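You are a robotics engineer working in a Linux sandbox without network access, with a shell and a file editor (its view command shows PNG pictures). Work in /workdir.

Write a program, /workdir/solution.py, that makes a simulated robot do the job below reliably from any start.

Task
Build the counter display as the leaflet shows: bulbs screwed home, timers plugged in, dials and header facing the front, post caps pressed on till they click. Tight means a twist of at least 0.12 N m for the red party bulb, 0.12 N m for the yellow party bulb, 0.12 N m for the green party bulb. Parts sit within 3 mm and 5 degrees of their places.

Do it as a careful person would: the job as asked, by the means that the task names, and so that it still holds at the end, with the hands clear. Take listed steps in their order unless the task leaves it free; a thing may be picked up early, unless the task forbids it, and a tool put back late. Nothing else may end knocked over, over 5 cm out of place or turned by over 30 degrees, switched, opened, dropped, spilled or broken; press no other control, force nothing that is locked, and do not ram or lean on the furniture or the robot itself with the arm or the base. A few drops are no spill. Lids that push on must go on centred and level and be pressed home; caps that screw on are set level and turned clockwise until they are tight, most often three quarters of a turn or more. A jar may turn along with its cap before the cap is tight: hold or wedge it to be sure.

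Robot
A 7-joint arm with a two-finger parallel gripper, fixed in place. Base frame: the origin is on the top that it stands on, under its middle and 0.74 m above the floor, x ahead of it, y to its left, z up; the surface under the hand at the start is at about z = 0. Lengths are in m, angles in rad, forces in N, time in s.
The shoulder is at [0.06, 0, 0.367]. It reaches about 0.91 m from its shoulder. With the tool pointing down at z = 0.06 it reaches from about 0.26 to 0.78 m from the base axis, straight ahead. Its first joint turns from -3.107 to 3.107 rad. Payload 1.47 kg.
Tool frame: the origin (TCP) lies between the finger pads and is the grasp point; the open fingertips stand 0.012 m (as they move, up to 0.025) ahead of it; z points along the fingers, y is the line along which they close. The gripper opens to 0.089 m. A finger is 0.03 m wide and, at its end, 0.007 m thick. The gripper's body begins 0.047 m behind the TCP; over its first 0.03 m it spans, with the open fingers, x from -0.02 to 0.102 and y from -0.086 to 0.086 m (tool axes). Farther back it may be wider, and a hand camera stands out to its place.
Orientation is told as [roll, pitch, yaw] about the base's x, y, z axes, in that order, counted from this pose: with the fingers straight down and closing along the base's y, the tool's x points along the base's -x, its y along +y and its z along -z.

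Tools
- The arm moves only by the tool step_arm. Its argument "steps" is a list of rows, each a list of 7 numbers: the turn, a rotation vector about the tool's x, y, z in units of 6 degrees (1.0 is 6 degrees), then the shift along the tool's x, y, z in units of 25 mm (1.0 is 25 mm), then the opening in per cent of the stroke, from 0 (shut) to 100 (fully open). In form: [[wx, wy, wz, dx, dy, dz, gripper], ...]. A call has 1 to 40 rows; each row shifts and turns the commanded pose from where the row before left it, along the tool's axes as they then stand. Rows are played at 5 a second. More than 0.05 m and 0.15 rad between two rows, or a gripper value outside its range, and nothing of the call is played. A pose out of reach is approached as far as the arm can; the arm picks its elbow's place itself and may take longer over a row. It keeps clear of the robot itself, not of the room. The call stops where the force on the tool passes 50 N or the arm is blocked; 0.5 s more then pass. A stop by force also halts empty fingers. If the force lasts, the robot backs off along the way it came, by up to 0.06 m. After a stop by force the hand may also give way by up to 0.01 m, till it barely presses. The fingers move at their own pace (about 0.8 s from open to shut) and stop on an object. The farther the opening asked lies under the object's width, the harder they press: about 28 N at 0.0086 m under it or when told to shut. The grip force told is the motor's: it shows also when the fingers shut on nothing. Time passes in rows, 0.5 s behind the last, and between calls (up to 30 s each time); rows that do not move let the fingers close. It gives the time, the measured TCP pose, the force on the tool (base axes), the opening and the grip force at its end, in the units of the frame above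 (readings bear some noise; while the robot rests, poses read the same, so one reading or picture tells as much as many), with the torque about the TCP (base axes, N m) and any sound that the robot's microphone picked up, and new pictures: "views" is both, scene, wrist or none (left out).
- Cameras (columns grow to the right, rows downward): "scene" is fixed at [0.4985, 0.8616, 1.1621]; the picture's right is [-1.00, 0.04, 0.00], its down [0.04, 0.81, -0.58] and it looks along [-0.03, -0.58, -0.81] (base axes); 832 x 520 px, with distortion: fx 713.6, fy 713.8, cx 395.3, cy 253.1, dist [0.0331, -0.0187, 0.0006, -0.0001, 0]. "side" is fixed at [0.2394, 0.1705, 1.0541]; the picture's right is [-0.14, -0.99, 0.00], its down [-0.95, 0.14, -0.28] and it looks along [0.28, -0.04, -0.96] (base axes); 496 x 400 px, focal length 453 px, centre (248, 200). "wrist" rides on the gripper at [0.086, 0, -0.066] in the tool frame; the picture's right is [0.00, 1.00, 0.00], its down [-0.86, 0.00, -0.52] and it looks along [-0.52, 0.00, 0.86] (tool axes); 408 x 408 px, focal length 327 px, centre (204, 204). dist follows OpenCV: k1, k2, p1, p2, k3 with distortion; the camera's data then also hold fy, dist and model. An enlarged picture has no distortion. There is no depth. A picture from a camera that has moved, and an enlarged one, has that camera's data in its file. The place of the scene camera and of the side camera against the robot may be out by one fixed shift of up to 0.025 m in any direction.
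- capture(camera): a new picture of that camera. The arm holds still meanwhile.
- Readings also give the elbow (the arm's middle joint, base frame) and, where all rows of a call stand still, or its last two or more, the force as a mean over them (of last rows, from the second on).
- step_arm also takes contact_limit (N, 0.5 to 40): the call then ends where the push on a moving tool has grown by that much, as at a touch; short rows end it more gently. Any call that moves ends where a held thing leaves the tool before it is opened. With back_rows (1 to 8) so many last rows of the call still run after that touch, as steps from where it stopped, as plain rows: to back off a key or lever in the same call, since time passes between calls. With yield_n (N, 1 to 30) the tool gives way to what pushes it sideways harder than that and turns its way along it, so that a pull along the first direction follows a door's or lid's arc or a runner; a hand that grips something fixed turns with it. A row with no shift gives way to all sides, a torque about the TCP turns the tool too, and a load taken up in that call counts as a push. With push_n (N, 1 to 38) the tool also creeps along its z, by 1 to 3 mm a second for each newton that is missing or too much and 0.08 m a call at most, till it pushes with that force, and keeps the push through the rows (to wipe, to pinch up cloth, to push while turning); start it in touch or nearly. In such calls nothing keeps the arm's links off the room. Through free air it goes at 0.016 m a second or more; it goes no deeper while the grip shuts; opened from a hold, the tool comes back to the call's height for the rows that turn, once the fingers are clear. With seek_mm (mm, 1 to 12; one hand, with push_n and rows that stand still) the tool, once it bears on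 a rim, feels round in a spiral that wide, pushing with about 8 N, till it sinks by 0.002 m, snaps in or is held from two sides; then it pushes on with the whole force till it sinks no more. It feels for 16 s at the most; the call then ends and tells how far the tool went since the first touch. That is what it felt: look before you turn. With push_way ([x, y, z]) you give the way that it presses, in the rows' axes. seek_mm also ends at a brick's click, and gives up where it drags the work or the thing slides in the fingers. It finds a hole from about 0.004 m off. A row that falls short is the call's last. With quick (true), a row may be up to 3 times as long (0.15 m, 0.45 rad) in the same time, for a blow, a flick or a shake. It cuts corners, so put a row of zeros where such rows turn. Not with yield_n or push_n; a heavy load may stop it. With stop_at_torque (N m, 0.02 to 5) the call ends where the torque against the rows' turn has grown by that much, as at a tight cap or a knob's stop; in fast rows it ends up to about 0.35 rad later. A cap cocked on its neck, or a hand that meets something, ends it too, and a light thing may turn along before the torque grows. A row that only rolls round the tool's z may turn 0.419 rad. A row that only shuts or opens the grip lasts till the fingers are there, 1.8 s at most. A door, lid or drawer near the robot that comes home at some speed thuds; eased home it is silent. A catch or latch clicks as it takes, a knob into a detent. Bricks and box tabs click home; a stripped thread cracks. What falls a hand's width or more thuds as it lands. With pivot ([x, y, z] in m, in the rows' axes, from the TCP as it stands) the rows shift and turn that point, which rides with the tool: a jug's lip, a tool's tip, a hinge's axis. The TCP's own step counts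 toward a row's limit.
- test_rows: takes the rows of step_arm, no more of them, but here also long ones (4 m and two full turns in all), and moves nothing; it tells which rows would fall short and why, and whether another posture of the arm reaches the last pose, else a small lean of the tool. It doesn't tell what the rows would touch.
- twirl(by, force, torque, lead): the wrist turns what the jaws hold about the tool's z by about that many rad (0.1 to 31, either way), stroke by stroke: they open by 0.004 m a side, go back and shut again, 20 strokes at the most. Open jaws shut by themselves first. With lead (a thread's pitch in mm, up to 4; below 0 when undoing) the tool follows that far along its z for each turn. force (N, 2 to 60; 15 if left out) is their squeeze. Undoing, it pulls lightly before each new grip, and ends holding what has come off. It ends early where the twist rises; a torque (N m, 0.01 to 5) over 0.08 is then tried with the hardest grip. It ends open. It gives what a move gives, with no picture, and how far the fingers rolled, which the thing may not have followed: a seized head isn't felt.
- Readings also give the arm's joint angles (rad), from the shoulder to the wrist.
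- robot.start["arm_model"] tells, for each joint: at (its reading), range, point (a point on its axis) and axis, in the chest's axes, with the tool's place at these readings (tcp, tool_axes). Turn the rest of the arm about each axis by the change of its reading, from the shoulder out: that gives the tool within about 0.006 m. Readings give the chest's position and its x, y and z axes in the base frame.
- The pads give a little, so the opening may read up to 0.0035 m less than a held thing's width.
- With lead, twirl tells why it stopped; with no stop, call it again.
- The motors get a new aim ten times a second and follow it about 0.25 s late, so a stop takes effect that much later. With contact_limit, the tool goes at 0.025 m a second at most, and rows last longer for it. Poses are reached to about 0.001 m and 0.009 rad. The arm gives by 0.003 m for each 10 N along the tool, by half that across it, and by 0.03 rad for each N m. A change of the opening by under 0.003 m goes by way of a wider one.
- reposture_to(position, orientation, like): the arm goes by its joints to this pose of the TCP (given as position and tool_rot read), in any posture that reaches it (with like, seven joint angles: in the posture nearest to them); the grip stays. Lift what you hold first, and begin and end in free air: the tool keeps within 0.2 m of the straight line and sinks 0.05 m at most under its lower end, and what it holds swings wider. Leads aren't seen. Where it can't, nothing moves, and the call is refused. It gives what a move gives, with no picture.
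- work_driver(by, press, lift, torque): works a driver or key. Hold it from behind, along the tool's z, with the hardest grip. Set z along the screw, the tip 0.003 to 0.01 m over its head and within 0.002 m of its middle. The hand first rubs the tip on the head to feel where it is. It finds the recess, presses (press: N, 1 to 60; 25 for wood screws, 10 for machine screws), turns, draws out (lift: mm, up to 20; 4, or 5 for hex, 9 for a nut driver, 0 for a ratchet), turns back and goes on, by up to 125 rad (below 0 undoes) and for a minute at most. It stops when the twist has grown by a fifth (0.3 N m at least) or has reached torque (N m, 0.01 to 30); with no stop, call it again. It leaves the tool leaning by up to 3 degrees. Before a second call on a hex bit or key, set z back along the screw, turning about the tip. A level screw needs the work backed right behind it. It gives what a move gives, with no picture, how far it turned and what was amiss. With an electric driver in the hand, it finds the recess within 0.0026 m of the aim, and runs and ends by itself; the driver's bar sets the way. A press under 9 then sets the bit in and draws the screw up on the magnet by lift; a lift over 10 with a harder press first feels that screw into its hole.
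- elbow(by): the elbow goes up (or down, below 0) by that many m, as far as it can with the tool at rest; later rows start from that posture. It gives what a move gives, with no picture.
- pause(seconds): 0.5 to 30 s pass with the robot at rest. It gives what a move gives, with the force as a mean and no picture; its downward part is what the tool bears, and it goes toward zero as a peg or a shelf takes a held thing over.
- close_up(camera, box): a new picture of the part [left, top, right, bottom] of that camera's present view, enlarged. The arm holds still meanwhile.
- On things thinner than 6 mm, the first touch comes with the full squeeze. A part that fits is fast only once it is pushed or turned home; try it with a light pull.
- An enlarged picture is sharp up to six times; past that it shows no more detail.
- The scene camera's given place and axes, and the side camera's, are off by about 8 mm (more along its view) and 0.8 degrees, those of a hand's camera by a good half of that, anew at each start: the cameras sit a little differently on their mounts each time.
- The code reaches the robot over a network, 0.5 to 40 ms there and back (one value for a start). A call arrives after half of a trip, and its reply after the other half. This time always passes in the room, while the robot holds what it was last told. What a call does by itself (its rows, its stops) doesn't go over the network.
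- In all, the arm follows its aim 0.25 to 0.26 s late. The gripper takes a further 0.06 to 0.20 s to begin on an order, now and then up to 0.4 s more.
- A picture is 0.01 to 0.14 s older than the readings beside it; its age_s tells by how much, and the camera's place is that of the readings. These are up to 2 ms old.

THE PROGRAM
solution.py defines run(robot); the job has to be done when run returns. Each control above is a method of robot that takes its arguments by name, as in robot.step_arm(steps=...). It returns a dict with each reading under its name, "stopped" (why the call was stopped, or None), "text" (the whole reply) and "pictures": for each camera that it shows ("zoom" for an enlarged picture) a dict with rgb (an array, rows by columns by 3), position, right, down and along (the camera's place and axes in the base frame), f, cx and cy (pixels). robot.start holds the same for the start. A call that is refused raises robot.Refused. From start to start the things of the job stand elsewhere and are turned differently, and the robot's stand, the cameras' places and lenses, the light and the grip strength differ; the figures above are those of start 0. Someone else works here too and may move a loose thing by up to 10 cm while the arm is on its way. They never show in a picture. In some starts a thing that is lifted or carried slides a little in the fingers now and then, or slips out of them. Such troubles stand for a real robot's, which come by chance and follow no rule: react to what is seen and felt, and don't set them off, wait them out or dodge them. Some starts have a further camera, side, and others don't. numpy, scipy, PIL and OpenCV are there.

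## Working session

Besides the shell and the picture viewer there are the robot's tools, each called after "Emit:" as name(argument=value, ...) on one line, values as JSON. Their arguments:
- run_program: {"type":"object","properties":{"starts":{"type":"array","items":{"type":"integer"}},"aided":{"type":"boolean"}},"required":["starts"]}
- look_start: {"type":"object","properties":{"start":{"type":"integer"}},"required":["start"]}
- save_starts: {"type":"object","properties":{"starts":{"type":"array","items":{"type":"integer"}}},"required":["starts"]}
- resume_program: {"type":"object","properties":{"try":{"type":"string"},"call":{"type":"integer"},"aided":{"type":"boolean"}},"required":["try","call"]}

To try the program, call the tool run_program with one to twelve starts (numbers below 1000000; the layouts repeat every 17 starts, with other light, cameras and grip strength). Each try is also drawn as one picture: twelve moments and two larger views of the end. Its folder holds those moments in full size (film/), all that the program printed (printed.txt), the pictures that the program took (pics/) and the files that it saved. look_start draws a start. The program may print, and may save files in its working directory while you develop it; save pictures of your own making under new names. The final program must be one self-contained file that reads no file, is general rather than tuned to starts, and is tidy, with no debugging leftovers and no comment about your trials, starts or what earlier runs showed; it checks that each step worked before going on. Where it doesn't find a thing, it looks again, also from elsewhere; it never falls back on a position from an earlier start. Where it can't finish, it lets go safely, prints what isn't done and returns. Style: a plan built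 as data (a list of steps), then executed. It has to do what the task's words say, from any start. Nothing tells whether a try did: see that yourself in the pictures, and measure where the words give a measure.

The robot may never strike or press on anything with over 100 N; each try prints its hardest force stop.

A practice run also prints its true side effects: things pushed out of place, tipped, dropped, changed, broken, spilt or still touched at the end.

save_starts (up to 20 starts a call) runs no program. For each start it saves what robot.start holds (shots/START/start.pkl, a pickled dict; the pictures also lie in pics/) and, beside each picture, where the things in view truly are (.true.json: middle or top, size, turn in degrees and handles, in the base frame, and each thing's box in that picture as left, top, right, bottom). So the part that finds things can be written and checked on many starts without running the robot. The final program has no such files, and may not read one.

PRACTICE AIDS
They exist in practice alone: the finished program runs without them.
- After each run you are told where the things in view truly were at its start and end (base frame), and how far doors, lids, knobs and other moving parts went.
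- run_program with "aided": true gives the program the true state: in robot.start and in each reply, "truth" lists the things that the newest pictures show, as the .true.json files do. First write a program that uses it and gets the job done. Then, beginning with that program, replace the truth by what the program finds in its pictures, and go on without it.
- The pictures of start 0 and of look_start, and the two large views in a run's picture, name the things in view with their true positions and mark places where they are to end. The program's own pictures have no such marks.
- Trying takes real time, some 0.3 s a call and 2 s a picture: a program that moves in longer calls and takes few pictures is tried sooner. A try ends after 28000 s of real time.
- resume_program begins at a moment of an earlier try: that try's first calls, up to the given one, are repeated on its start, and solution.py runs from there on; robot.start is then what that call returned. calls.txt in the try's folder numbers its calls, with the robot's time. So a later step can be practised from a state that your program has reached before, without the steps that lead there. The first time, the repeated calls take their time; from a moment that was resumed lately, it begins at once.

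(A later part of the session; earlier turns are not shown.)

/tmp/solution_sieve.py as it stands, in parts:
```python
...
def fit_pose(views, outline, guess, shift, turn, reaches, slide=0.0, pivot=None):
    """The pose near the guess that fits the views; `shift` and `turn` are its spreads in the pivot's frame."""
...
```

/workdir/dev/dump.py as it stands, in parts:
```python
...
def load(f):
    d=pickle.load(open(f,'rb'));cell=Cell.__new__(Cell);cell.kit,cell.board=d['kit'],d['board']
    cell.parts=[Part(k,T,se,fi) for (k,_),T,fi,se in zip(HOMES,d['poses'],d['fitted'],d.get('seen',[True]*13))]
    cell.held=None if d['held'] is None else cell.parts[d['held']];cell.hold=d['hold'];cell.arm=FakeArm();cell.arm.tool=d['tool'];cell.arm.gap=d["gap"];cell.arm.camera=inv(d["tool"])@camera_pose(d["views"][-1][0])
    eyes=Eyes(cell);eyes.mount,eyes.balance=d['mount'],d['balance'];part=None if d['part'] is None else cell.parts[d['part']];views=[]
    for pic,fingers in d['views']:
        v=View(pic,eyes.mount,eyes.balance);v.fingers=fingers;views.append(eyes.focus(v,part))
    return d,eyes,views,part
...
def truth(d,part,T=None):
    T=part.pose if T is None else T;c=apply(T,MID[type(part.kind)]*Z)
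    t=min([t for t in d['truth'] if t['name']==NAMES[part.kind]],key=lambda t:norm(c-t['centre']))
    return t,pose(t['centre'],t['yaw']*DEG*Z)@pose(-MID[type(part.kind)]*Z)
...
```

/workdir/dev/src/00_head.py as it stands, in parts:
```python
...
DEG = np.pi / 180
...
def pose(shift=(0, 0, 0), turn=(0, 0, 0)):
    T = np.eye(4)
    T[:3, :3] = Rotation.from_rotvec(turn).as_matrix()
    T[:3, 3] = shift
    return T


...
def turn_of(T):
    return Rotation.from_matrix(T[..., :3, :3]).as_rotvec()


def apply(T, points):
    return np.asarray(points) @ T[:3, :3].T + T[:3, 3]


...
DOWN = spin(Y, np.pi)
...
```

```bash
cd /workdir; for d in runs/03[0-7]_start*; do if grep -q "== slide in the header" $d/printed.txt; then echo "--- $d"; sed -n '/== slide in the header/,/== press on the left cap/p' $d/printed.txt | grep -E "choose|touch|sunk|~slide|confirm" | head -9 | cut -c1-130; fi; done | head -230
```

```text
--- runs/031_start52
 choose 377 lean 30 seat 30 roll 3 w 3 
  touch 391 foot [ -5.8  64.3 215.4] goal [-14.5  66.  215.4] F [-1.7 -1.7  0.1]
  touch 392 foot [ -5.8  65.4 215.6] goal [-14.5  66.  215.4] F [-0.4 -1.   0.3]
 sunk 396 141.7 of 142.0
 confirm 401 True views 1 0.34 err [0.7 0.7 1. ] yaw 0 tilt 0.3/0 true off [-0.8 -0.4 -0. ] sup 1.00 n 52
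--- runs/031_start55
 choose 371 lean 0 seat 0 roll 0 w 3 
  touch 384 foot [ -4.5  66.4 216.3] goal [-14.5  66.  215.4] F [ 0.5 -1.9 -0.8]
 sunk 388 142.1 of 142.0
 confirm 393 True views 1 0.75 err [-0.9  0.1  1.7] yaw 1 tilt 1.3/0 true off [-0.5 -0.1 -0. ] sup 0.78 n 42
--- runs/031_start61
 choose 388 lean 15 seat 15 roll 3 w 3 
  touch 402 foot [ -5.8  65.8 214.5] goal [-14.5  66.  215.4] F [-0.7 -1.  -0.3]
  touch 403 foot [ -6.7  66.  215.1] goal [-14.5  66.  215.4] F [-1.6 -1.4 -0.3]
 sunk 407 142.4 of 142.0
 confirm 412 True views 1 0.07 err [ 1.7 -0.1  0.2] yaw 0 tilt 0.1/0 true off [-1.8  0.1 -0. ] sup 1.00 n 54
--- runs/031_start62
 choose 373 lean 15 seat 15 roll 3 w 3 
  ~slide 382 step_arm header board [-2.4  0.2 10.6] tilt 6
  touch 387 foot [ -4.6  66.2 215.1] goal [-14.5  66.  215.4] F [ 0.5 -0.9 -0.1]
 sunk 393 131.0 of 142.0
 confirm 398 True views 1 0.06 err [0.1 0.5 0.2] yaw 1 tilt 0.1/0 true off [-0.1 -0.5 -0. ] sup 1.00 n 56
--- runs/031_start63
 choose 364 lean 30 seat 30 roll 3 w 3 
 choose 380 lean 16 seat 15 roll 3 w 3 
 choose 396 lean 16 seat 15 roll 3 w 3 
 choose 412 lean 42 seat 42 roll 3 w 3 
 choose 428 lean 6 seat 0 roll 3 w 3 
 choose 442 lean 6 seat 0 roll 3 w 3 
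 choose 457 lean 30 seat 30 roll 0 w 3 
  touch 481 foot [  4.7  66.  215.1] goal [ 14.5  66.  215.4] F [ 0.   1.4 -1.2]
 sunk 485 142.9 of 142.0
--- runs/031_start64
 choose 450 lean 30 seat 30 roll 3 w 3 
  touch 464 foot [ -3.7  66.4 215.6] goal [-14.5  66.  215.4] F [-0.2 -1.1  0. ]
 sunk 468 142.0 of 142.0
 confirm 473 True views 1 0.26 err [-1.   0.9  0.5] yaw 0 tilt 0.2/0 true off [ 1.3 -0.3 -0. ] sup 0.99 n 72
--- runs/031_start65
 choose 534 lean 0 seat 0 roll 0 w 3 
  touch 547 foot [ -4.9  66.2 216.1] goal [-14.5  66.  215.4] F [-0.4 -1.5 -1. ]
  touch 548 foot [ -5.5  65.9 216.5] goal [-14.5  66.  215.4] F [ 0.9 -1.6  0. ]
 sunk 552 142.1 of 142.0
 confirm 557 True views 1 0.60 err [1.6 1.  1.7] yaw 0 tilt 0.6/0 true off [-1.5 -0.3  0. ] sup 1.00 n 56
--- runs/031_start66
 choose 456 lean 30 seat 30 roll 3 w 3 
  touch 470 foot [ -3.6  67.3 214.7] goal [-14.5  66.  215.4] F [ 0.8 -0.9 -0.9]
 sunk 474 142.2 of 142.0
 confirm 479 True views 1 0.41 err [-1.   0.5  1.2] yaw 1 tilt 0.4/0 true off [ 0.9 -0.2 -0. ] sup 0.98 n 55
--- runs/033_start69
 choose 362 lean 30 seat 30 roll 2 w 3 
  touch 376 foot [ -5.3  66.2 216.9] goal [-14.5  66.  215.4] F [-0.6 -1.2  0.2]
  touch 377 foot [ -5.7  64.8 216.7] goal [-14.5  66.  215.4] F [-0.9 -1.  -0.8]
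 sunk 381 141.6 of 142.0
 confirm 386 True views 1 0.14 err [ 0.1 -0.8 -0.2] yaw 0 tilt 0.4/0 true off [-0.5  0.6  0. ] sup 1.00 n 53
--- runs/033_start70
 choose 384 lean 0 seat 0 roll 0 w 3 
  touch 397 foot [ -5.5  65.9 215.5] goal [-14.5  66.  215.4] F [-0.7 -1.1  1.2]
  touch 398 foot [ -6.7  65.7 216. ] goal [-14.5  66.  215.4] F [ 0.4 -1.6  0.8]
 sunk 402 142.2 of 142.0
 confirm 407 True views 1 0.52 err [1.4 1.5 1.5] yaw 0 tilt 0.4/0 true off [-1.6 -1.1 -0. ] sup 0.98 n 55
--- runs/033_start71
 choose 389 lean 30 seat 30 roll 1 w 3 
  touch 403 foot [ -5.7  66.  216.1] goal [-14.5  66.  215.4] F [-0.1 -0.3 -1.4]
  touch 404 foot [ -6.3  66.4 215.2] goal [-14.5  66.  215.4] F [-0.1 -2.3 -0.5]
 sunk 408 142.6 of 142.0
 confirm 413 True views 1 0.49 err [-0.1  0.4  1.4] yaw 0 tilt 0.5/0 true off [-0.1  0.1 -0. ] sup 0.98 n 53
--- runs/033_start73
 choose 358 lean 30 seat 30 roll 2 w 3 
  touch 372 foot [ -5.9  67.4 215.2] goal [-14.5  66.  215.4] F [ 0.5 -1.  -1.3]
  touch 373 foot [ -6.8  66.  214.7] goal [-14.5  66.  215.4] F [-1.6 -1.9 -0.5]
 sunk 377 141.7 of 142.0
 confirm 382 True views 1 0.10 err [-0.3 -0.8  0.3] yaw 0 tilt 0.1/0 true off [ 0.5  0.9 -0. ] sup 1.00 n 54
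--- runs/033_start74
 choose 365 lean 15 seat 15 roll 1 w 3 
 choose 371 lean 30 seat 30 roll 0 w 3 
 choose 378 lean 15 seat 15 roll 1 w 3 
  touch 392 foot [ -5.5  66.7 214.7] goal [-14.5  66.  215.4] F [-1.2  0.  -0.4]
  touch 393 foot [ -6.5  66.4 215.2] goal [-14.5  66.  215.4] F [-1.1 -1.7 -0.7]
 sunk 397 142.0 of 142.0
 confirm 402 True views 1 0.32 err [ 1.1 -0.7  0.9] yaw 0 tilt 0.3/0 true off [-1.1  0.9 -0. ] sup 0.98 n 54
--- runs/033_start75
 choose 351 lean 0 seat 0 roll 0 w 3 
  touch 364 foot [  3.5  66.6 214.8] goal [ 14.5  66.  215.4] F [0.6 0.3 0.4]
 sunk 368 141.9 of 142.0
 confirm 373 True views 1 0.33 err [1.7 0.3 1. ] yaw 0 tilt 0.2/0 true off [-1.6 -0.1  0. ] sup 0.98 n 53
--- runs/033_start80
 choose 367 lean 30 seat 30 roll 1 w 3 
  touch 381 foot [ -4.7  65.  214.5] goal [-14.5  66.  215.4] F [-0.3 -1.3 -0.7]
 sunk 385 141.7 of 142.0
 confirm 390 True views 1 0.23 err [ 1.2 -0.1  0.6] yaw 0 tilt 0.2/0 true off [-1.1  0.3 -0. ] sup 0.98 n 55
--- runs/037_start104
 choose 356  lean 0 seat 0 roll 0 w 3 
  touch 369 foot [ -3.8  66.3 216.1] goal [-14.5  66.  215.4] F [-0.5 -1.6  0.5]
 sunk 373 142.4 of 142.0
 confirm 378 True views 1 0.07 err [ 1.1 -0.2 -0.2] yaw 0 tilt 0.2/0 true off [-1.   0.1 -0. ] sup 1.00 n 52
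--- runs/037_start105
 choose 434  lean 30 seat 30 roll 1 w 3 
  touch 448 foot [ -3.1  64.6 214.4] goal [-14.5  66.  215.4] F [-0.2 -0.6 -1.5]
  touch 449 foot [ -4.1  64.6 214.8] goal [-14.5  66.  215.4] F [-0.3 -2.  -0.1]
 sunk 453 141.9 of 142.0
 confirm 458 True views 1 0.08 err [1.  1.  0.2] yaw 0 tilt 0.1/0 true off [-0.9 -1.  -0. ] sup 1.00 n 55
--- runs/037_start106
 choose 358  lean 0 seat 0 roll 0 w 3 
  touch 371 foot [ -5.1  65.6 215.7] goal [-14.5  66.  215.4] F [ 0.3 -1.5 -1. ]
  touch 372 foot [ -5.   65.7 215.9] goal [-14.5  66.  215.4] F [ 0.  -0.2 -0.2]
 sunk 376 142.2 of 142.0
 confirm 381 True views 1 0.24 err [2.1 0.3 0.7] yaw 0 tilt 0.3/0 true off [-2. -0. -0.] sup 1.00 n 55
--- runs/037_start107
 choose 385  lean 42 seat 42 roll 2 w 3 
  touch 399 foot [ -3.7  66.6 213.7] goal [-14.5  66.  215.4] F [-0.5 -0.1 -0.7]
 sunk 403 141.9 of 142.0
 confirm 408 True views 1 0.10 err [-0.3  0.3 -0.4] yaw 0 tilt 0.3/0 true off [ 0.5 -0.5  0. ] sup 1.00 n 53
--- runs/037_start108
 choose 452  lean 15 seat 15 roll 1 w 3 
  touch 466 foot [ -4.9  66.2 214.4] goal [-14.5  66.  215.4] F [-0.6 -1.1 -0.2]
  touch 467 foot [ -5.7  67.1 215.4] goal [-14.5  66.  215.4] F [-1.1 -1.6  0. ]
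  ~slide 469 step_arm header board [6.9 0.  0.7] tilt 10
  ~slide 470 step_arm header board [20.6 -0.3 -7.8] tilt 54
 sunk 473 121.1 of 142.0
 confirm 482 False views 3 9.00 err [-19.5   1.5 -13.2] yaw 2 tilt 3.6/57 true off [ 7.7  1.1 34. ] sup 0.13 n 22
--- runs/037_start109
 choose 360  lean 0 seat 0 roll 0 w 3 
  touch 373 foot [ -4.1  66.  215.7] goal [-14.5  66.  215.4] F [-0.6 -0.9 -0.1]
 sunk 377 141.3 of 142.0
 confirm 382 True views 1 0.22 err [1.2 1.3 0.6] yaw 0 tilt 0.1/0 true off [-1.2 -1.2 -0. ] sup 0.98 n 54
--- runs/037_start110
 choose 420  lean 42 seat 42 roll 2 w 3 
  touch 434 foot [ -5.1  66.5 215.5] goal [-14.5  66.  215.4] F [-1.3 -1.6 -0.9]
  touch 435 foot [ -6.   67.  215.2] goal [-14.5  66.  215.4] F [-1.1 -1.1 -1.1]
 sunk 439 140.8 of 142.0
 confirm 444 True views 1 0.25 err [ 0.8 -0.6  0.7] yaw 0 tilt 0.2/0 true off [-0.8  0.8 -0. ] sup 0.95 n 52
--- runs/037_start113
 choose 372  lean 15 seat 15 roll 1 w 3 
  touch 385 foot [  1.2  65.7 215. ] goal [-14.5  66.  215.4] F [-0.7 -1.5 -0.3]
  touch 386 foot [  1.   65.5 215. ] goal [-14.5  66.  215.4] F [-1.2 -0.6  0.1]
  touch 387 foot [  0.6  64.7 214.5] goal [-14.5  66.  215.4] F [-1.4 -1.4 -1. ]
  touch 388 foot [ -0.7  66.7 209.6] goal [  4.7  66.  205. ] F [-0.3  0.4 -1.2]
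  touch 389 foot [ -1.   66.6 207.4] goal [  4.7  66.  192. ] F [-0.7  0.  -0.7]
  ~slide 390 step_arm header board [16.1 -0.4  0.4] tilt 27
  ~slide 391 step_arm header board [ 8.2  0.3 -4.1] tilt 42
  ~slide 392 step_arm header board [ 6.2  0.  -4.1] tilt 56
--- runs/037_start114
 choose 421  lean 30 seat 30 roll 1 w 3 
  touch 435 foot [ -4.9  66.6 214.5] goal [-14.5  66.  215.4] F [ 0.7 -1.8 -1. ]
  touch 436 foot [ -5.5  67.  214.8] goal [-14.5  66.  215.4] F [ 0.5 -1.8  0.7]
 sunk 440 141.9 of 142.0
 confirm 445 True views 1 0.22 err [ 0.7 -0.2  0.6] yaw 0 tilt 0.1/0 true off [-0.7  0.3 -0. ] sup 0.98 n 53
--- runs/037_start115
 choose 393  lean 30 seat 30 roll 1 w 3 
  touch 407 foot [ -8.   65.6 215.5] goal [-14.5  66.  215.4] F [ 0.  -0.8 -0.9]
  touch 408 foot [ -8.   66.7 215.7] goal [-14.5  66.  215.4] F [-0.7 -1.7 -0.7]
 sunk 412 142.6 of 142.0
 confirm 417 True views 1 0.58 err [2.4 0.6 1.5] yaw 0 tilt 0.9/0 true off [-2.8  0.2 -0. ] sup 0.94 n 51
--- runs/037_start117
 choose 363  lean 30 seat 30 roll 1 w 3 
  touch 377 foot [ -7.1  67.3 215.3] goal [-14.5  66.  215.4] F [-0.2 -1.5 -0.7]
  touch 378 foot [ -7.3  66.9 215.2] goal [-14.5  66.  215.4] F [ 0.3 -1.4  0.1]
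 sunk 382 142.2 of 142.0
 confirm 387 True views 1 0.41 err [1.4 0.4 1.2] yaw 0 tilt 0.3/0 true off [-1.6 -0.2 -0. ] sup 0.96 n 50
--- runs/037_start133
 choose 387  lean 0 seat 0 roll 0 w 3 
  touch 400 foot [  4.5  66.5 214.8] goal [ 14.5  66.  215.4] F [0.1 1.4 0. ]
 sunk 404 142.0 of 142.0
 confirm 409 True views 1 0.07 err [-1.2 -1.4 -0.1] yaw 0 tilt 0.2/0 true off [ 1.1  1.2 -0. ] sup 1.00 n 56
```

```bash
cd /workdir; cat runs/037_start113/calls.txt | sed -n 376,396p | cut -c1-400; ls runs/037_start113 | head -30; ls runs/037_start113/pics | tail -60 | head -40
```

```text
376 737.4 s step_arm
377 738.8 s step_arm
378 741.1 s step_arm
379 744.6 s step_arm
380 749.8 s step_arm
381 750.7 s step_arm
382 750.8 s capture
383 752.1 s step_arm
384 754.7 s step_arm
385 756.5 s step_arm
386 758.2 s step_arm
387 760.0 s step_arm
388 762.9 s step_arm
389 764.2 s step_arm
390 767.1 s step_arm
391 772.1 s step_arm
392 777.3 s step_arm
393 778.7 s step_arm
394 780.5 s step_arm
395 781.8 s step_arm
396 782.6 s step_arm
calls.txt
d0005_spot0.pkl
d0005_spot1.pkl
d0005_spot2.pkl
d0005_spot3.pkl
d0005_spot4.pkl
d0013_spot10.pkl
d0013_spot11.pkl
d0013_spot12.pkl
d0013_spot5.pkl
d0013_spot6.pkl
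d0013_spot7.pkl
d0013_spot8.pkl
d0013_spot9.pkl
d0015_study2.pkl
d0019_study4.pkl
d0023_study11.pkl
d0032_spot0.pkl
d0039_hold0.pkl
d0080_confirm0.pkl
d0085_spot1.pkl
d0092_hold1.pkl
d0135_confirm1.pkl
d0140_spot2.pkl
d0147_hold2.pkl
d0190_confirm2.pkl
d0195_spot3.pkl
d0201_hold3.pkl
d0217_confirm3.pkl
d0222_spot4.pkl
415_wrist.json
415_wrist.png
417_wrist.json
417_wrist.png
422_wrist.json
422_wrist.png
430_wrist.json
430_wrist.png
447_wrist.json
447_wrist.png
450_wrist.json
450_wrist.png
452_wrist.json
452_wrist.png
454_wrist.json
454_wrist.png
457_wrist.json
457_wrist.png
460_wrist.json
460_wrist.png
464_wrist.json
464_wrist.png
466_wrist.json
466_wrist.png
469_wrist.json
469_wrist.png
471_wrist.json
471_wrist.png
473_wrist.json
473_wrist.png
475_wrist.json
475_wrist.png
477_wrist.json
477_wrist.png
479_wrist.json
479_wrist.png
481_wrist.json
481_wrist.png
483_wrist.json
483_wrist.png
```

```bash
cd /workdir; ls runs/037_start113/pics | grep png | tr '\n' ' ' | cut -c1-2000 | tr ' ' '\n' | awk -F_ '$1>360 && $1<410' | tr '\n' ' '; cat dev/exp_look.py | head -30; cat dev/build.sh; cat dev/ed.py; cat dev/util.py
```

```text
365_wrist.png 373_wrist.png 380_wrist.png 381_zoom.png 390_wrist.png 396_wrist.png 404_wrist.png 405_zoom.png def run(robot):
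    b=setup(robot);b.eyes.survey(HOMES)
    for i in (11,12):
        p=b.cell.parts[i];b.drag_out(p);print('F',b.arm.force);b.eyes.review(p.place)
    p=b.cell.parts[7];g=p.kind.grips[9];step=make_plan()[7]
    b.fetch(step);b.cell.travel(raised(b.arm.tool,.05));b.arm.glide(pose(b.cell.kit[:3,:3]@(.0,.035,0))@b.arm.tool@spin(X,.4));b.arm.set_opening(.04);b.release();p.seen=False
    b.eyes.retrace(p,[]);b.eyes.search(p);b.drag_out(p);b.eyes.review(p.place);b.drag_out(p);b.eyes.review(p.place)
#!/bin/bash
# build.sh [experiment.py]: concatenates the sources (and an experiment that overrides run) into solution.py
cd /workdir; cat dev/src/*.py $@ > solution.py; python3 -m pyflakes solution.py 2>/dev/null; python3 -c "import ast;ast.parse(open('solution.py').read())"
def sub(f,a,b,n=1):
    f={'0':'00_head','1':'10_kin','2':'20_arm','3':'30_vision','4':'40_kit','5':'50_parts','6':'60_cell','7':'70_eyes','8':'80_build','9':'90_main'}.get(f,f)
    f='/workdir/dev/aid.py' if f=='aid' else '/workdir/dev/src/%s.py'%f
    s=open(f).read(); assert a in s,(f,a); open(f,'w').write(s.replace(a,b,n))
def cut(f,a,b,new):
    """replace from a up to (not including) b"""
    f={'0':'00_head','1':'10_kin','2':'20_arm','3':'30_vision','4':'40_kit','5':'50_parts','6':'60_cell','7':'70_eyes','8':'80_build','9':'90_main'}.get(f,f)
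    f='/workdir/dev/aid.py' if f=='aid' else '/workdir/dev/src/%s.py'%f
    s=open(f).read(); i=s.index(a); j=s.index(b,i) if b else len(s); open(f,'w').write(s[:i]+new+s[j:])
import sys,pickle,time,json,glob; sys.path.insert(0,'/workdir')
from solution import *
from PIL import Image
np.set_printoptions(suppress=True,precision=2,linewidth=170)
def draw(view,items,k=1,gamma=.7):
    im=cv2.resize((255*(view.rgb.clip(0,255)/255)**gamma).astype('uint8'),None,fx=k,fy=k,interpolation=cv2.INTER_CUBIC)
    for outline,T in items:
        E=outline(apply(inv(T),view.pose[:3,3]));P=apply(T,E[:,:3])
        for (x,y),v in zip(view.project(P),view.sees(P)):
            if abs(x)<5000 and abs(y)<5000: cv2.circle(im,(int(((x+.5)*k-.5)*16),int(((y+.5)*k-.5)*16)),14,(255,0,255) if v else (0,200,255),-1,cv2.LINE_AA,4)
    return im
def tile(ims,cols,out='/tmp/m.png'):
    h=max(i.shape[0] for i in ims);w=max(i.shape[1] for i in ims);M=np.zeros((h*((len(ims)+cols-1)//cols),w*cols,3),'uint8')
    for n,i in enumerate(ims): M[n//cols*h:n//cols*h+i.shape[0],n%cols*w:n%cols*w+i.shape[1]]=i
    Image.fromarray(M).save(out)
LAYOUT={**{s:(.4428,.0809,-135) for s in(0,1,5,8,9,16)},**{s:(.4074,.0452,-135) for s in(6,10,11)},**{s:(.256,.12,-90) for s in(2,4)},**{s:(.256,.32,-90) for s in(3,12,13,15)},7:(.256,-.18,-90),14:(.256,.02,-90)}
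def true_kit(s):
    x,y,a=LAYOUT[s%17];return pose((x,y,0),a*DEG*Z)
def draw_match(view,kind,T,size=400):
    seen=inv(view.pose)@T;P,found,N,good=match_edges(view,kind.outline,seen,.0005);at=view.pixels(apply(seen,P));miss=((at-found)*N).sum(1)
    k=4;im=draw(view,[],k)
    for p,g,m in zip(at,good,miss): cv2.circle(im,tuple(np.rint((p+.5)*k-.5).astype(int).tolist()),3,(0,255,0) if g and abs(m)<1 else (255,0,0) if not g else (0,80,255),-1)
    c=(at.max(0)+at.min(0))/2;h=np.ptp(at,axis=0).max()*.55+8;x,y=np.clip((c-h)*k,0,None).astype(int)
    return cv2.resize(im[y:y+int(2*h*k),x:x+int(2*h*k)],(size,size),interpolation=cv2.INTER_AREA)
```

```bash
cd /workdir; cat > dev/exp_hdr.py <<'EOF'

def run(robot):
    np.set_printoptions(suppress=True,precision=2,linewidth=170)
    r=robot.start
    K=pose((.4074,.0452,0),-135*DEG*Z)
    def show(r):
        tool=pose(r['position'], Rotation.from_euler('xyz', r['tool_rot']).as_rotvec()) @ DOWN
        print('tcp',1000*apply(inv(K),tool[:3,3]),'rot',turn_of(inv(K)@tool@DOWN)/DEG,'F',K[:3,:3].T@r['force'],'M',K[:3,:3].T@r['ft_torque'],'gap',r['finger_gap'],r['grasp_force'])
        for t in r.get('truth',[]):
            if 'header' in t['name'] or 'post' in t['name'] and 'cap' not in t['name']: print('   ',t['name'],1000*apply(inv(K),t['centre']),t['yaw'],t['tilt'],'rel',1000*apply(inv(tool),t['centre']),{k:v for k,v in t.items() if k not in('name','centre','yaw','tilt')})
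    show(r)
    show(robot.capture(camera='wrist'))
    show(robot.capture(camera='scene'))
    print(robot.pause(seconds=1)['text'])
EOF
bash dev/build.sh dev/aid.py dev/exp_hdr.py
```

```text
(no output)
```

Emit:
resume_program(try="037_start113", call=382, aided=true)

```text
start 113: the program crashed; ended at 751 s after 1 calls; force stops 0; side effects: disp header is still touched; picture: runs/038_start113/film.png
truly, at the start (base frame, m): grooved post middle [0.658, 0.254, 0.098], turned -135.0 degrees; grooved post middle [0.729, 0.183, 0.098], turned -135.0 degrees; header board middle [0.75, 0.261, 0.074], turned -45.0 degrees; red price ticket middle [0.662, 0.137, 0.027], turned -135.0 degrees; yellow price ticket middle [0.711, 0.088, 0.027], turned -135.0 degrees; green price ticket middle [0.612, 0.187, 0.027], turned -135.0 degrees; post cap middle [0.595, 0.296, 0.018], turned -135.0 degrees; post cap middle [0.545, 0.247, 0.018], turned -135.0 degrees; red party bulb middle [0.347, -0.241, 0.048], turned -135.0 degrees; yellow party bulb middle [0.22, -0.114, 0.048], turned -135.0 degrees; green party bulb middle [0.294, -0.16, 0.048], turned 15.0 degrees; dial timer middle [0.163, -0.22, 0.04], turned -135.0 degrees; dial timer middle [0.255, -0.314, 0.038], turned 140.0 degrees; display plinth middle [0.407, 0.045, 0.04], turned -135.0 degrees; display kit board middle [0.457, -0.004, 0.019], turned -135.0 degrees; shipping label middle [0.784, 0.44, 0.075], turned -135.0 degrees
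truly, at the end (base frame, m): grooved post middle [0.538, 0.084, 0.124], turned -135.0 degrees; grooved post middle [0.369, -0.086, 0.124], turned 45.0 degrees; header board middle [0.456, 0.002, 0.312], turned -135.0 degrees; red price ticket middle [0.41, 0.143, 0.053], turned -135.0 degrees; yellow price ticket middle [0.359, 0.092, 0.053], turned -135.0 degrees; green price ticket middle [0.309, 0.041, 0.053], turned -135.0 degrees; post cap middle [0.595, 0.296, 0.018], turned -135.0 degrees; post cap middle [0.545, 0.247, 0.018], turned -135.0 degrees; red party bulb middle [0.461, 0.093, 0.083], turned -73.0 degrees; yellow party bulb middle [0.41, 0.042, 0.083], turned -103.0 degrees; green party bulb middle [0.359, -0.009, 0.083], turned 48.0 degrees; dial timer middle [0.496, 0.167, 0.066], turned -135.0 degrees; dial timer middle [0.287, -0.043, 0.066], turned -135.0 degrees; display plinth middle [0.406, 0.045, 0.04], turned -135.0 degrees; display kit board middle [0.457, -0.004, 0.019], turned -135.0 degrees; display leaflet middle [0.647, -0.195, 0.133], turned -135.0 degrees
tcp [ -8.41  64.98 370.2 ] rot [  31.24    0.03 -177.18] F [0.57 0.42 0.1 ] M [-0.   -0.01  0.01] gap 0.0027 20.5
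    grooved post [-119.78   64.91  124.  ] -135.0 0 rel [-188.85   -0.11  193.27] {'size': [0.016, 0.016, 0.177], 'foot_top_z': [0.035, 0.212]}
    grooved post [119.93  65.62 124.  ] 45.0 0 rel [ 36.41  -0.43 275.25] {'size': [0.016, 0.016, 0.177], 'foot_top_z': [0.035, 0.212]}
    header board [ -4.53  65.62 312.  ] -135.0 5 rel [-16.25  -0.63  56.02] {'size': [0.238, 0.003, 0.13], 'foot_top_z': [0.238, 0.386]}
Traceback (most recent call last):
  File "solution.py", line 2524, in run
    show(robot.capture(camera='wrist'))
    ~~~~^^^^^^^^^^^^^^^^^^^^^^^^^^^^^^^
  File "solution.py", line 2519, in show
    tool=pose(r['position'], Rotation.from_euler('xyz', r['tool_rot']).as_rotvec()) @ DOWN
              ~^^^^^^^^^^^^
KeyError: 'position'
```

```bash
cd /workdir; bash dev/build.sh; echo "ticket touches by goal z:"; grep -h "touch" runs/03[0-7]_start*/printed.txt | grep -E "goal \[.* -6[4-8]\.?[0-9]* +[0-9.]+ ?\]" | sed -E 's/.*goal \[ *([-0-9.]+) +([-0-9.]+) +([-0-9.]+) *\].*/\3/' | awk '{printf "%.0f\n",$1}' | sort -n | uniq -c; grep -h "== slot" runs/03[0-7]_start*/printed.txt | wc -l; cat dev/dump.py; cat dev/t_reg.py; sed -n 1,280p dev/src/30_vision.py | grep -n -A22 "^class Fit\|^def fit(\|^def match_edges"
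```

```text
ticket touches by goal z:
     33 37
      8 38
      1 39
      5 40
      6 45
    109 46
      3 51
108
from util import *
class FakeArm: pass
def load(f):
    d=pickle.load(open(f,'rb'));cell=Cell.__new__(Cell);cell.kit,cell.board=d['kit'],d['board']
    cell.parts=[Part(k,T,se,fi) for (k,_),T,fi,se in zip(HOMES,d['poses'],d['fitted'],d.get('seen',[True]*13))]
    cell.held=None if d['held'] is None else cell.parts[d['held']];cell.hold=d['hold'];cell.arm=FakeArm();cell.arm.tool=d['tool'];cell.arm.gap=d["gap"];cell.arm.camera=inv(d["tool"])@camera_pose(d["views"][-1][0])
    eyes=Eyes(cell);eyes.mount,eyes.balance=d['mount'],d['balance'];part=None if d['part'] is None else cell.parts[d['part']];views=[]
    for pic,fingers in d['views']:
        v=View(pic,eyes.mount,eyes.balance);v.fingers=fingers;views.append(eyes.focus(v,part))
    return d,eyes,views,part
NAMES={**{k:c+' party bulb' for c,k in BULBS.items()},**{k:c+' price ticket' for c,k in TICKETS.items()},TIMER:'dial timer',POST:'grooved post',HEADER:'header board',CAP:'post cap'}
MID={Bulb:.0392,Timer:.028,Ticket:.018,Post:.0885,Header:.065,Cap:.009}
def truth(d,part,T=None):
    T=part.pose if T is None else T;c=apply(T,MID[type(part.kind)]*Z)
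    t=min([t for t in d['truth'] if t['name']==NAMES[part.kind]],key=lambda t:norm(c-t['centre']))
    return t,pose(t['centre'],t['yaw']*DEG*Z)@pose(-MID[type(part.kind)]*Z)
def err(d,part,T=None):
    T=part.pose if T is None else T;t,G=truth(d,part,T);c=apply(T,MID[type(part.kind)]*Z)
    return 'err(own) %s turn %s tilt/%d'%(1000*G[:3,:3].T@(c-t['centre']),turn_of(inv(G)@T)/DEG,t['tilt'])
"""t_reg.py TAG KINDS [RUNGLOB]: replays dumps, prints statistics and the worst cases"""
from dump import *
import os,re
from multiprocessing import Pool
tag,kinds=sys.argv[1],sys.argv[2].split(',');runs=sys.argv[3] if len(sys.argv)>3 else '02[0-9]'
IDX={'bulb':(0,1,2),'timer':(3,4),'ticket':(5,6,7),'post':(8,9),'header':(10,),'cap':(11,12)}
import solution as S
LAST={}
_fit=S.fit
def fit_(*a,**k):
    LAST['fit']=r=_fit(*a,**k);return r
S.fit=fit_
def one(f):
    d,eyes,views,part=load(f);kind=part.kind;t,G=truth(d,part);mid=MID[type(kind)]*Z;extra=''
    if tag=='spot':
        off=norm(apply(part.pose,mid)-t['centre']);ok=eyes.track(part,views[0])
        if not ok and (off>.007 or abs(tilt_of(part.pose)/DEG-t['tilt'])>8): return None
        r=settle(views[:1],kind,part.pose,0 if ok else .008)[1]
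    elif tag=='hold':
        eyes.view=lambda box=None:views[-1];rolls=(0,)
        if isinstance(kind,Bulb): rolls=kind.SLIGHT
        eyes.check_hold(views[0],rolls);part.pose=d['tool']@eyes.cell.hold;ok=True;r=LAST['fit']
    else:
        plan=make_plan();goal=min([s.goal(d['kit']) for s in plan if s.kind is kind],key=lambda g:norm(apply(g,mid)-t['centre']))
        if norm(apply(goal,mid)-t['centre'])>.0025: return None
        part.pose=goal
        for n in range(1,len(views)+1):
            ok=eyes.shows_home(part,goal,views[:n])
            if ok: break
        r=LAST['fit'];extra='views %d mis %.2f'%(n,misplacement(kind,part.pose,kind.nearest(goal,part.pose)))
    e=1000*(apply(part.pose,mid)-t['centre'])
    return ok,e,tilt_of(part.pose)/DEG-t['tilt'],r.support,r.count,f.split('/')[-2][:3]+':'+f.split('start')[-1].replace('/d',':')[:-4],extra,t['tilt']
for k in kinds:
    fs=[f for i in IDX[k] for f in sorted(glob.glob('/workdir/runs/%s_start*/d*_%s%d.pkl'%(runs,tag,i)))]
    with Pool(2) as p: R=[r for r in p.map(one,fs) if r]
    E=np.array([r[1] for r in R if r[0]]);T=np.array([r[2] for r in R if r[0]]);S_=np.array([r[3] for r in R])
    print('##',k,len(R),'fails',sum(not r[0] for r in R),'mean',E.mean(0),'xy50/90',np.percentile(norm(E[:,:2],axis=1),(50,90)),'z50/90',np.percentile(abs(E[:,2]),(50,90)),'tilt50/90',np.percentile(abs(T),(50,90)),'sup5/25/50',np.percentile(S_,(5,25,50)))
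    for r in sorted(R,key=lambda r:-(100*(not r[0])+norm(r[1])+abs(r[2])/2))[:int(os.environ.get('N',5))]: print('  ',r[5],r[0],r[1].round(1),'dtilt %.1f/%d sup %.2f n %d'%(r[2],r[7],r[3],r[4]),r[6])
197:def match_edges(view, outline, T, reach, slide=0.0):
198-    """Visible edge points of a shape at T in the camera's frame, their matches in the picture, and which are good."""
199-    shape = outline(inv(T)[:3, 3])
200-    shape = shape[view.sees(apply(view.pose @ T, shape[:, :3]))]
201-    if len(shape) < 4:
202-        return np.zeros((0, 3)), np.zeros((0, 2)), np.zeros((0, 2)), np.zeros(0, bool)
203-    at, normals = edge_pixels(view, shape, T)
204-    scale = view.focal[0] / np.median(apply(T, shape[:, :3])[:, 2])
205-    if slide:
206-        at = at + best_shift(view, shape, at, normals, slide * scale)[0]
207-    offsets, strength = contrasts(view, shape, at, normals, max(1.5, reach * scale))
208-    peaks = (strength[:, 1:-1] >= strength[:, :-2]) & (strength[:, 1:-1] >= strength[:, 2:])
209-    best = (strength[:, 1:-1] * peaks * (1 - 0.5 * (offsets[1:-1] / offsets[-1]) ** 2)).argmax(1)
210-    rows = np.arange(len(best))
211-    before, top, after = (strength[rows, best + i] for i in range(3))
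212-    fraction = np.clip(0.5 * (before - after) / np.minimum(before - 2 * top + after, -1e-9), -0.5, 0.5)
213-    offset = offsets[best + 1] + fraction * (offsets[1] - offsets[0])
214-    return shape[:, :3], at + offset[:, None] * normals, normals, peaks[rows, best] & (top > 0.015)
215-
216-
217-@dataclass
218:class Fit:
219-    """Fitted parameters, the number of edges in view, and how many of them the pictures bear out."""
220-    values: np.ndarray
221-    tried: int
222-    count: int
223-
224-    @property
225-    def support(self):
226-        return self.count / max(self.tried, 1)
227-
228-    @property
229-    def merit(self):
230-        return self.count * self.support
231-
232-
233:def fit(terms, spread, reaches, slide=0.0):
234-    """Parameters, starting from zero with the given spread, that lay outlines on pictures.
235-
236-    A term is a view, an outline, and a function from the parameters to the shape's pose in that camera's frame.
237-    """
238-    spread = np.array(spread, float)
239-    values, tweak = np.zeros(len(spread)), np.eye(len(spread)) * 1e-6
240-    for turn, reach in enumerate(reaches):
241-        matches = [match_edges(view, outline, place(values), reach, slide if turn == 0 else 0)
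242-                   for view, outline, place in terms]
243-        good = np.concatenate([match[3] for match in matches])
244-        metres = np.concatenate([apply(place(values), match[0])[:, 2] / view.focal[0]
245-                                 for (view, _, place), match in zip(terms, matches)])
246-        noise = np.hypot(0.3, 6e-5 / metres)
247-
248-        def misses(trial):
249-            return np.concatenate([((view.pixels(apply(place(trial), points)) - found) * normals).sum(1)
250-                                   for (view, _, place), (points, found, normals, _) in zip(terms, matches)])
251-
252-        miss = misses(values)
253-        slopes = np.array([misses(values + change) - miss for change in tweak]).T * 1e6
254-        step = np.zeros(len(spread))
255-        for softness in ((8, 3, 1, 1) if turn == 0 and slide else (2, 1, 1, 1)):
```

```bash
cd /workdir; export OMP_NUM_THREADS=1; grep -B3 -A4 -E "touch.*goal \[ *[-0-9.]+ +-6[4-8]\.?[0-9]* +(39|40)\.[0-9]* ?\]" runs/03[0-7]_start*/printed.txt | cut -c6-150 | sed 's/printed.txt//' | head -60
cd dev; cat > t_groove.py <<'EOF'
from dump import *
from multiprocessing import Pool
def one(f):
    d,eyes,views,part=load(f);kind=part.kind;t,G=truth(d,part)
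    if t['tilt']>3: return None
    out=[]
    for T in G@np.array(kind.lookalike):
        r=fit_pose(views,kind.outline,T,(.002,.002,.002),kind.wobble,(0.003,0.002,0.0012,0.0007,0.0005))[1];out.append(r.merit)
    eye=apply(inv(G),views[0].pose[:3,3])
    return f.split('runs/')[1][:-4],len(views),eye,np.array(out)
fs=sorted(glob.glob('/workdir/runs/03[37]_start*/d*_confirm[89].pkl'))
with Pool(2) as p:
    for r in p.map(one,fs):
        if r: print(r[0],r[1],(r[2]*1000).round(),r[3].round(),'%.2f'%(r[3][0]/r[3][1:].max()))
EOF
python3 t_groove.py
```

```text
030_start54/- choose 135 lean 2 seat 0 roll 0 w 3 
030_start54/- spot 140 green price ticket True err [ 0.5 -1.1  0. ] yaw 1 tilt 1.4/0 sup 0.77 n 36
030_start54/-  touch 149 foot [ 70.7 -65.6  47. ] goal [ 62.9 -66.   46.2] F [-0.2 -1.2 -0.6]
030_start54/:  touch 150 foot [ 71.3 -65.1  40.7] goal [ 72.1 -66.   40.2] F [-0.6 -0.4 -0.3]
030_start54/- sunk 152 9.2 of 9.2
030_start54/- confirm 156 True views 1 0.28 err [ 0.6 -0.3 -0.3] yaw 0 tilt 0.7/0 true off [-1.  -0.5 -0. ] sup 0.87 n 59
030_start54/-                                                                                                                         

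030_start57/-  touch 73 foot [  3.9 -66.3  49.2] goal [  3.3 -67.   46.2] F [-0.5  0.3  1.4]
030_start57/-  touch 75 foot [  3.  -66.4  49.2] goal [  3.3 -66.   46.2] F [ 1.  -0.2 -0.3]
030_start57/-  touch 77 foot [ -1.8 -66.2  45.2] goal [ -9.1 -66.   45. ] F [-0.4 -0.9  0.3]
030_start57/:  touch 78 foot [ -1.8 -65.7  40.2] goal [ -0.3 -66.   39. ] F [-2.1  2.6  0.7]
030_start57/- sunk 80 9.3 of 9.2
030_start57/- confirm 84 True views 1 0.22 err [1.3 0.3 0.4] yaw 0 tilt 1.0/0 true off [-1.3 -0.1 -0. ] sup 0.99 n 67
030_start57/-== slot in the green ticket call 84 t=171
030_start57/- spot 87 green price ticket True err [ 0.1 -0.3 -0.1] yaw 0 tilt 1.6/0 sup 0.97 n 78

030_start58/-  touch 252 foot [ -3.2 -64.7  45.8] goal [  9.1 -66.   46.2] F [-0.2 -0.2 -0.2]
030_start58/-  touch 253 foot [ -0.  -65.3  45.8] goal [  9.1 -66.   46.2] F [ 1.1 -1.   0.4]
030_start58/-  touch 254 foot [  0.8 -65.3  46.1] goal [  9.1 -66.   46.2] F [0.2 0.2 0.3]
030_start58/:  touch 255 foot [  0.1 -65.7  41.7] goal [ -0.7 -66.   40.2] F [ 3.2  1.  -0.3]
030_start58/-  touch 256 foot [  0.4 -65.6  39.9] goal [ -0.7 -66.   38. ] F [0.1 0.7 1.8]
030_start58/- sunk 259 4.2 of 9.2
030_start58/- confirm 264 True views 1 0.22 err [-0.3 -0.5  0.5] yaw -1 tilt 0.3/0 true off [0.3 0.9 0. ] sup 0.94 n 64
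030_start58/-== slot in the green ticket call 264 t=185

031_start61/-  touch 280 foot [  3.  -65.5  46.9] goal [  3.3 -66.   46.2] F [-0.3  0.1  0.1]
031_start61/-  touch 283 foot [  0.4 -65.4  45.9] goal [ -9.1 -65.   46.2] F [-0.1  1.1 -0.6]
031_start61/-  touch 284 foot [ -1.8 -65.8  46.5] goal [ -9.1 -65.   46.2] F [ 0.7 -0.6  0.4]
031_start61/:  touch 285 foot [ -1.1 -65.1  42.4] goal [ -0.3 -65.   40.2] F [-1.   2.5 -0.2]
031_start61/- sunk 287 9.2 of 9.2
031_start61/- confirm 291 True views 1 0.17 err [ 0.8 -1.1 -0.7] yaw 0 tilt 0.5/0 true off [-1.2  0.8 -0. ] sup 0.99 n 66
031_start61/-== slot in the green ticket call 291 t=567
031_start61/- spot 294 green price ticket True err [ 0.  -0.1 -0.1] yaw 0 tilt 2.3/0 sup 0.84 n 67

033_start75/- choose 227 lean 24 seat 24 roll 0 w 3 
033_start75/- spot 230 red price ticket True err [-0.3  0.1  0. ] yaw 0 tilt 0.1/0 sup 0.98 n 44
033_start75/-  touch 239 foot [-70.7 -65.9  46.9] goal [-62.9 -66.   46.2] F [-0.7  0.1  0.8]
033_start75/:  touch 240 foot [-73.3 -65.6  41.7] goal [-72.2 -66.   40.2] F [-1.2 -1.4  0. ]
033_start75/- sunk 242 9.0 of 9.2
033_start75/-  ~refused 245 reposture_to it found no way there; nothing moved
033_start75/- confirm 248 True views 1 0.14 err [-0.9  0.3 -0.2] yaw 0 tilt 0.2/0 true off [1.1 0.  0. ] sup 1.00 n 68
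033_start75/-== slot in the yellow ticket call 248 t=505

034_start88/-  plinth [-0.2 -0.6] sup 1.00 n 139
034_start88/-  touch 167 foot [ 71.6 -66.   46.5] goal [ 62.9 -66.   46.2] F [ 0.  -1.6 -0.8]
034_start88/-  touch 168 foot [ 71.7 -66.4  46.1] goal [ 62.9 -66.   46.2] F [-0.4 -1.   0.3]
034_start88/:  touch 169 foot [ 72.5 -65.8  41.5] goal [ 73.1 -66.   40.2] F [-0.5  0.7  0.4]
034_start88/- sunk 171 9.6 of 9.2
034_start88/- confirm 175 True views 1 0.36 err [0.3 0.5 1. ] yaw 0 tilt 1.4/0 true off [-0.2  0.  -0. ] sup 0.94 n 64
034_start88/-                                                                                                                         
033_start69/d0335_confirm8 1 [ -53. -214.  300.] [61. 46. 51. 41. 28. 39. 39. 25.] 1.20
033_start69/d0358_confirm9 1 [-209.  -60.  298.] [69. 54. 35. 41. 24. 33. 33. 30.] 1.28
033_start70/d0340_confirm8 1 [-108. -190.  297.] [54. 36. 34. 38. 20. 31. 31. 26.] 1.44
033_start70/d0380_confirm9 1 [  -2. -219.  298.] [67. 53. 56. 37. 39. 39. 39. 27.] 1.18
033_start71/d0362_confirm8 1 [110. 193. 292.] [95. 45. 58. 50. 32. 30. 47. 32.] 1.62
033_start71/d0385_confirm9 1 [-191. -114.  292.] [74. 58. 41. 50. 22. 31. 31. 29.] 1.27
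033_start73/d0331_confirm8 1 [ -56. -222.  302.] [62. 45. 44. 39. 32. 42. 42. 30.] 1.37
033_start73/d0354_confirm9 1 [-220.  -60.  302.] [72. 53. 37. 48. 26. 37. 37. 30.] 1.37
033_start74/d0337_confirm8 1 [-157. -156.  295.] [63. 60. 44. 53. 24. 34. 34. 32.] 1.06
033_start74/d0361_confirm9 1 [-214.  -54.  295.] [63. 53. 40. 37. 24. 33. 33. 34.] 1.19
033_start75/d0324_confirm9 1 [-109.  195.  300.] [70. 47. 43. 56. 27. 37. 32. 32.] 1.25
033_start75/d0347_confirm8 1 [-110.  194.  300.] [65. 41. 35. 49. 24. 27. 32. 32.] 1.32
033_start80/d0340_confirm8 1 [111. 195. 296.] [98. 53. 51. 47. 32. 35. 54. 32.] 1.84
033_start80/d0363_confirm9 1 [-192. -114.  296.] [71. 63. 39. 48. 23. 28. 28. 27.] 1.11
037_start104/d0329_confirm8 1 [-198. -108.  302.] [54. 51. 40. 43. 29. 37. 37. 31.] 1.06
037_start104/d0352_confirm9 1 [ 109. -197.  302.] [88. 41. 48. 40. 34. 34. 52. 24.] 1.68
037_start105/d0407_confirm8 1 [111. 194. 300.] [100.  53.  59.  54.  39.  32.  52.  39.] 1.69
037_start105/d0430_confirm9 1 [-193. -112.  300.] [63. 49. 31. 38. 20. 28. 28. 26.] 1.30
037_start106/d0331_confirm8 1 [-195. -110.  297.] [53. 47. 32. 36. 29. 37. 37. 31.] 1.13
037_start106/d0354_confirm9 1 [ 110. -199.  297.] [97. 49. 50. 43. 37. 37. 55. 27.] 1.74
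037_start107/d0337_confirm8 1 [ -60. -213.  294.] [54. 45. 47. 32. 25. 30. 30. 21.] 1.16
037_start107/d0381_confirm9 1 [214. -62. 294.] [92. 48. 48. 43. 39. 39. 59. 26.] 1.57
037_start108/d0323_confirm8 1 [-154. -157.  292.] [53. 50. 40. 34. 29. 37. 37. 31.] 1.06
037_start108/d0419_confirm9 3 [  59. -213.  292.] [216. 144. 119. 129.  81.  93. 115.  82.] 1.50
037_start108/d0448_confirm9 1 [212.  59. 291.] [100.  37.  51.  50.  33.  33.  51.  33.] 1.95
037_start109/d0333_confirm9 1 [-191.  111.  294.] [67. 44. 33. 53. 18. 24. 25. 25.] 1.25
037_start109/d0356_confirm8 1 [-112.  190.  293.] [65. 40. 40. 54. 21. 22. 29. 29.] 1.19
037_start110/d0393_confirm8 1 [ -59. -220.  304.] [61. 47. 48. 38. 29. 40. 40. 28.] 1.28
037_start110/d0416_confirm9 1 [-219.  -59.  303.] [72. 61. 38. 37. 23. 33. 33. 30.] 1.18
037_start113/d0344_confirm8 1 [ -56. -214.  293.] [50. 46. 56. 42. 25. 35. 35. 24.] 0.89
037_start113/d0368_confirm9 1 [-214.  -57.  293.] [60. 46. 30. 39. 24. 37. 37. 33.] 1.31
037_start114/d0394_confirm8 1 [110. 188. 295.] [91. 54. 55. 50. 38. 34. 49. 38.] 1.65
037_start114/d0417_confirm9 1 [-191. -106.  295.] [63. 53. 38. 46. 21. 29. 29. 27.] 1.19
037_start115/d0366_confirm8 1 [108. 189. 288.] [93. 50. 53. 50. 36. 32. 54. 36.] 1.73
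037_start115/d0389_confirm9 1 [-188. -111.  289.] [69. 55. 38. 50. 21. 29. 29. 31.] 1.25
037_start115/d0483_confirm9 1 [ -5. 218. 288.] [42. 25. 42. 42. 31. 22. 31. 31.] 1.00
037_start117/d0336_confirm8 1 [107. 190. 300.] [72. 54. 50. 41. 28. 25. 38. 28.] 1.33
037_start117/d0359_confirm9 1 [-188. -112.  299.] [65. 57. 34. 35. 20. 28. 28. 20.] 1.15
037_start133/d0360_confirm9 1 [108. 190. 296.] [91. 53. 50. 42. 34. 32. 50. 34.] 1.72
037_start133/d0383_confirm8 1 [-188.  109.  296.] [64. 41. 37. 58. 29. 35. 39. 39.] 1.11
```

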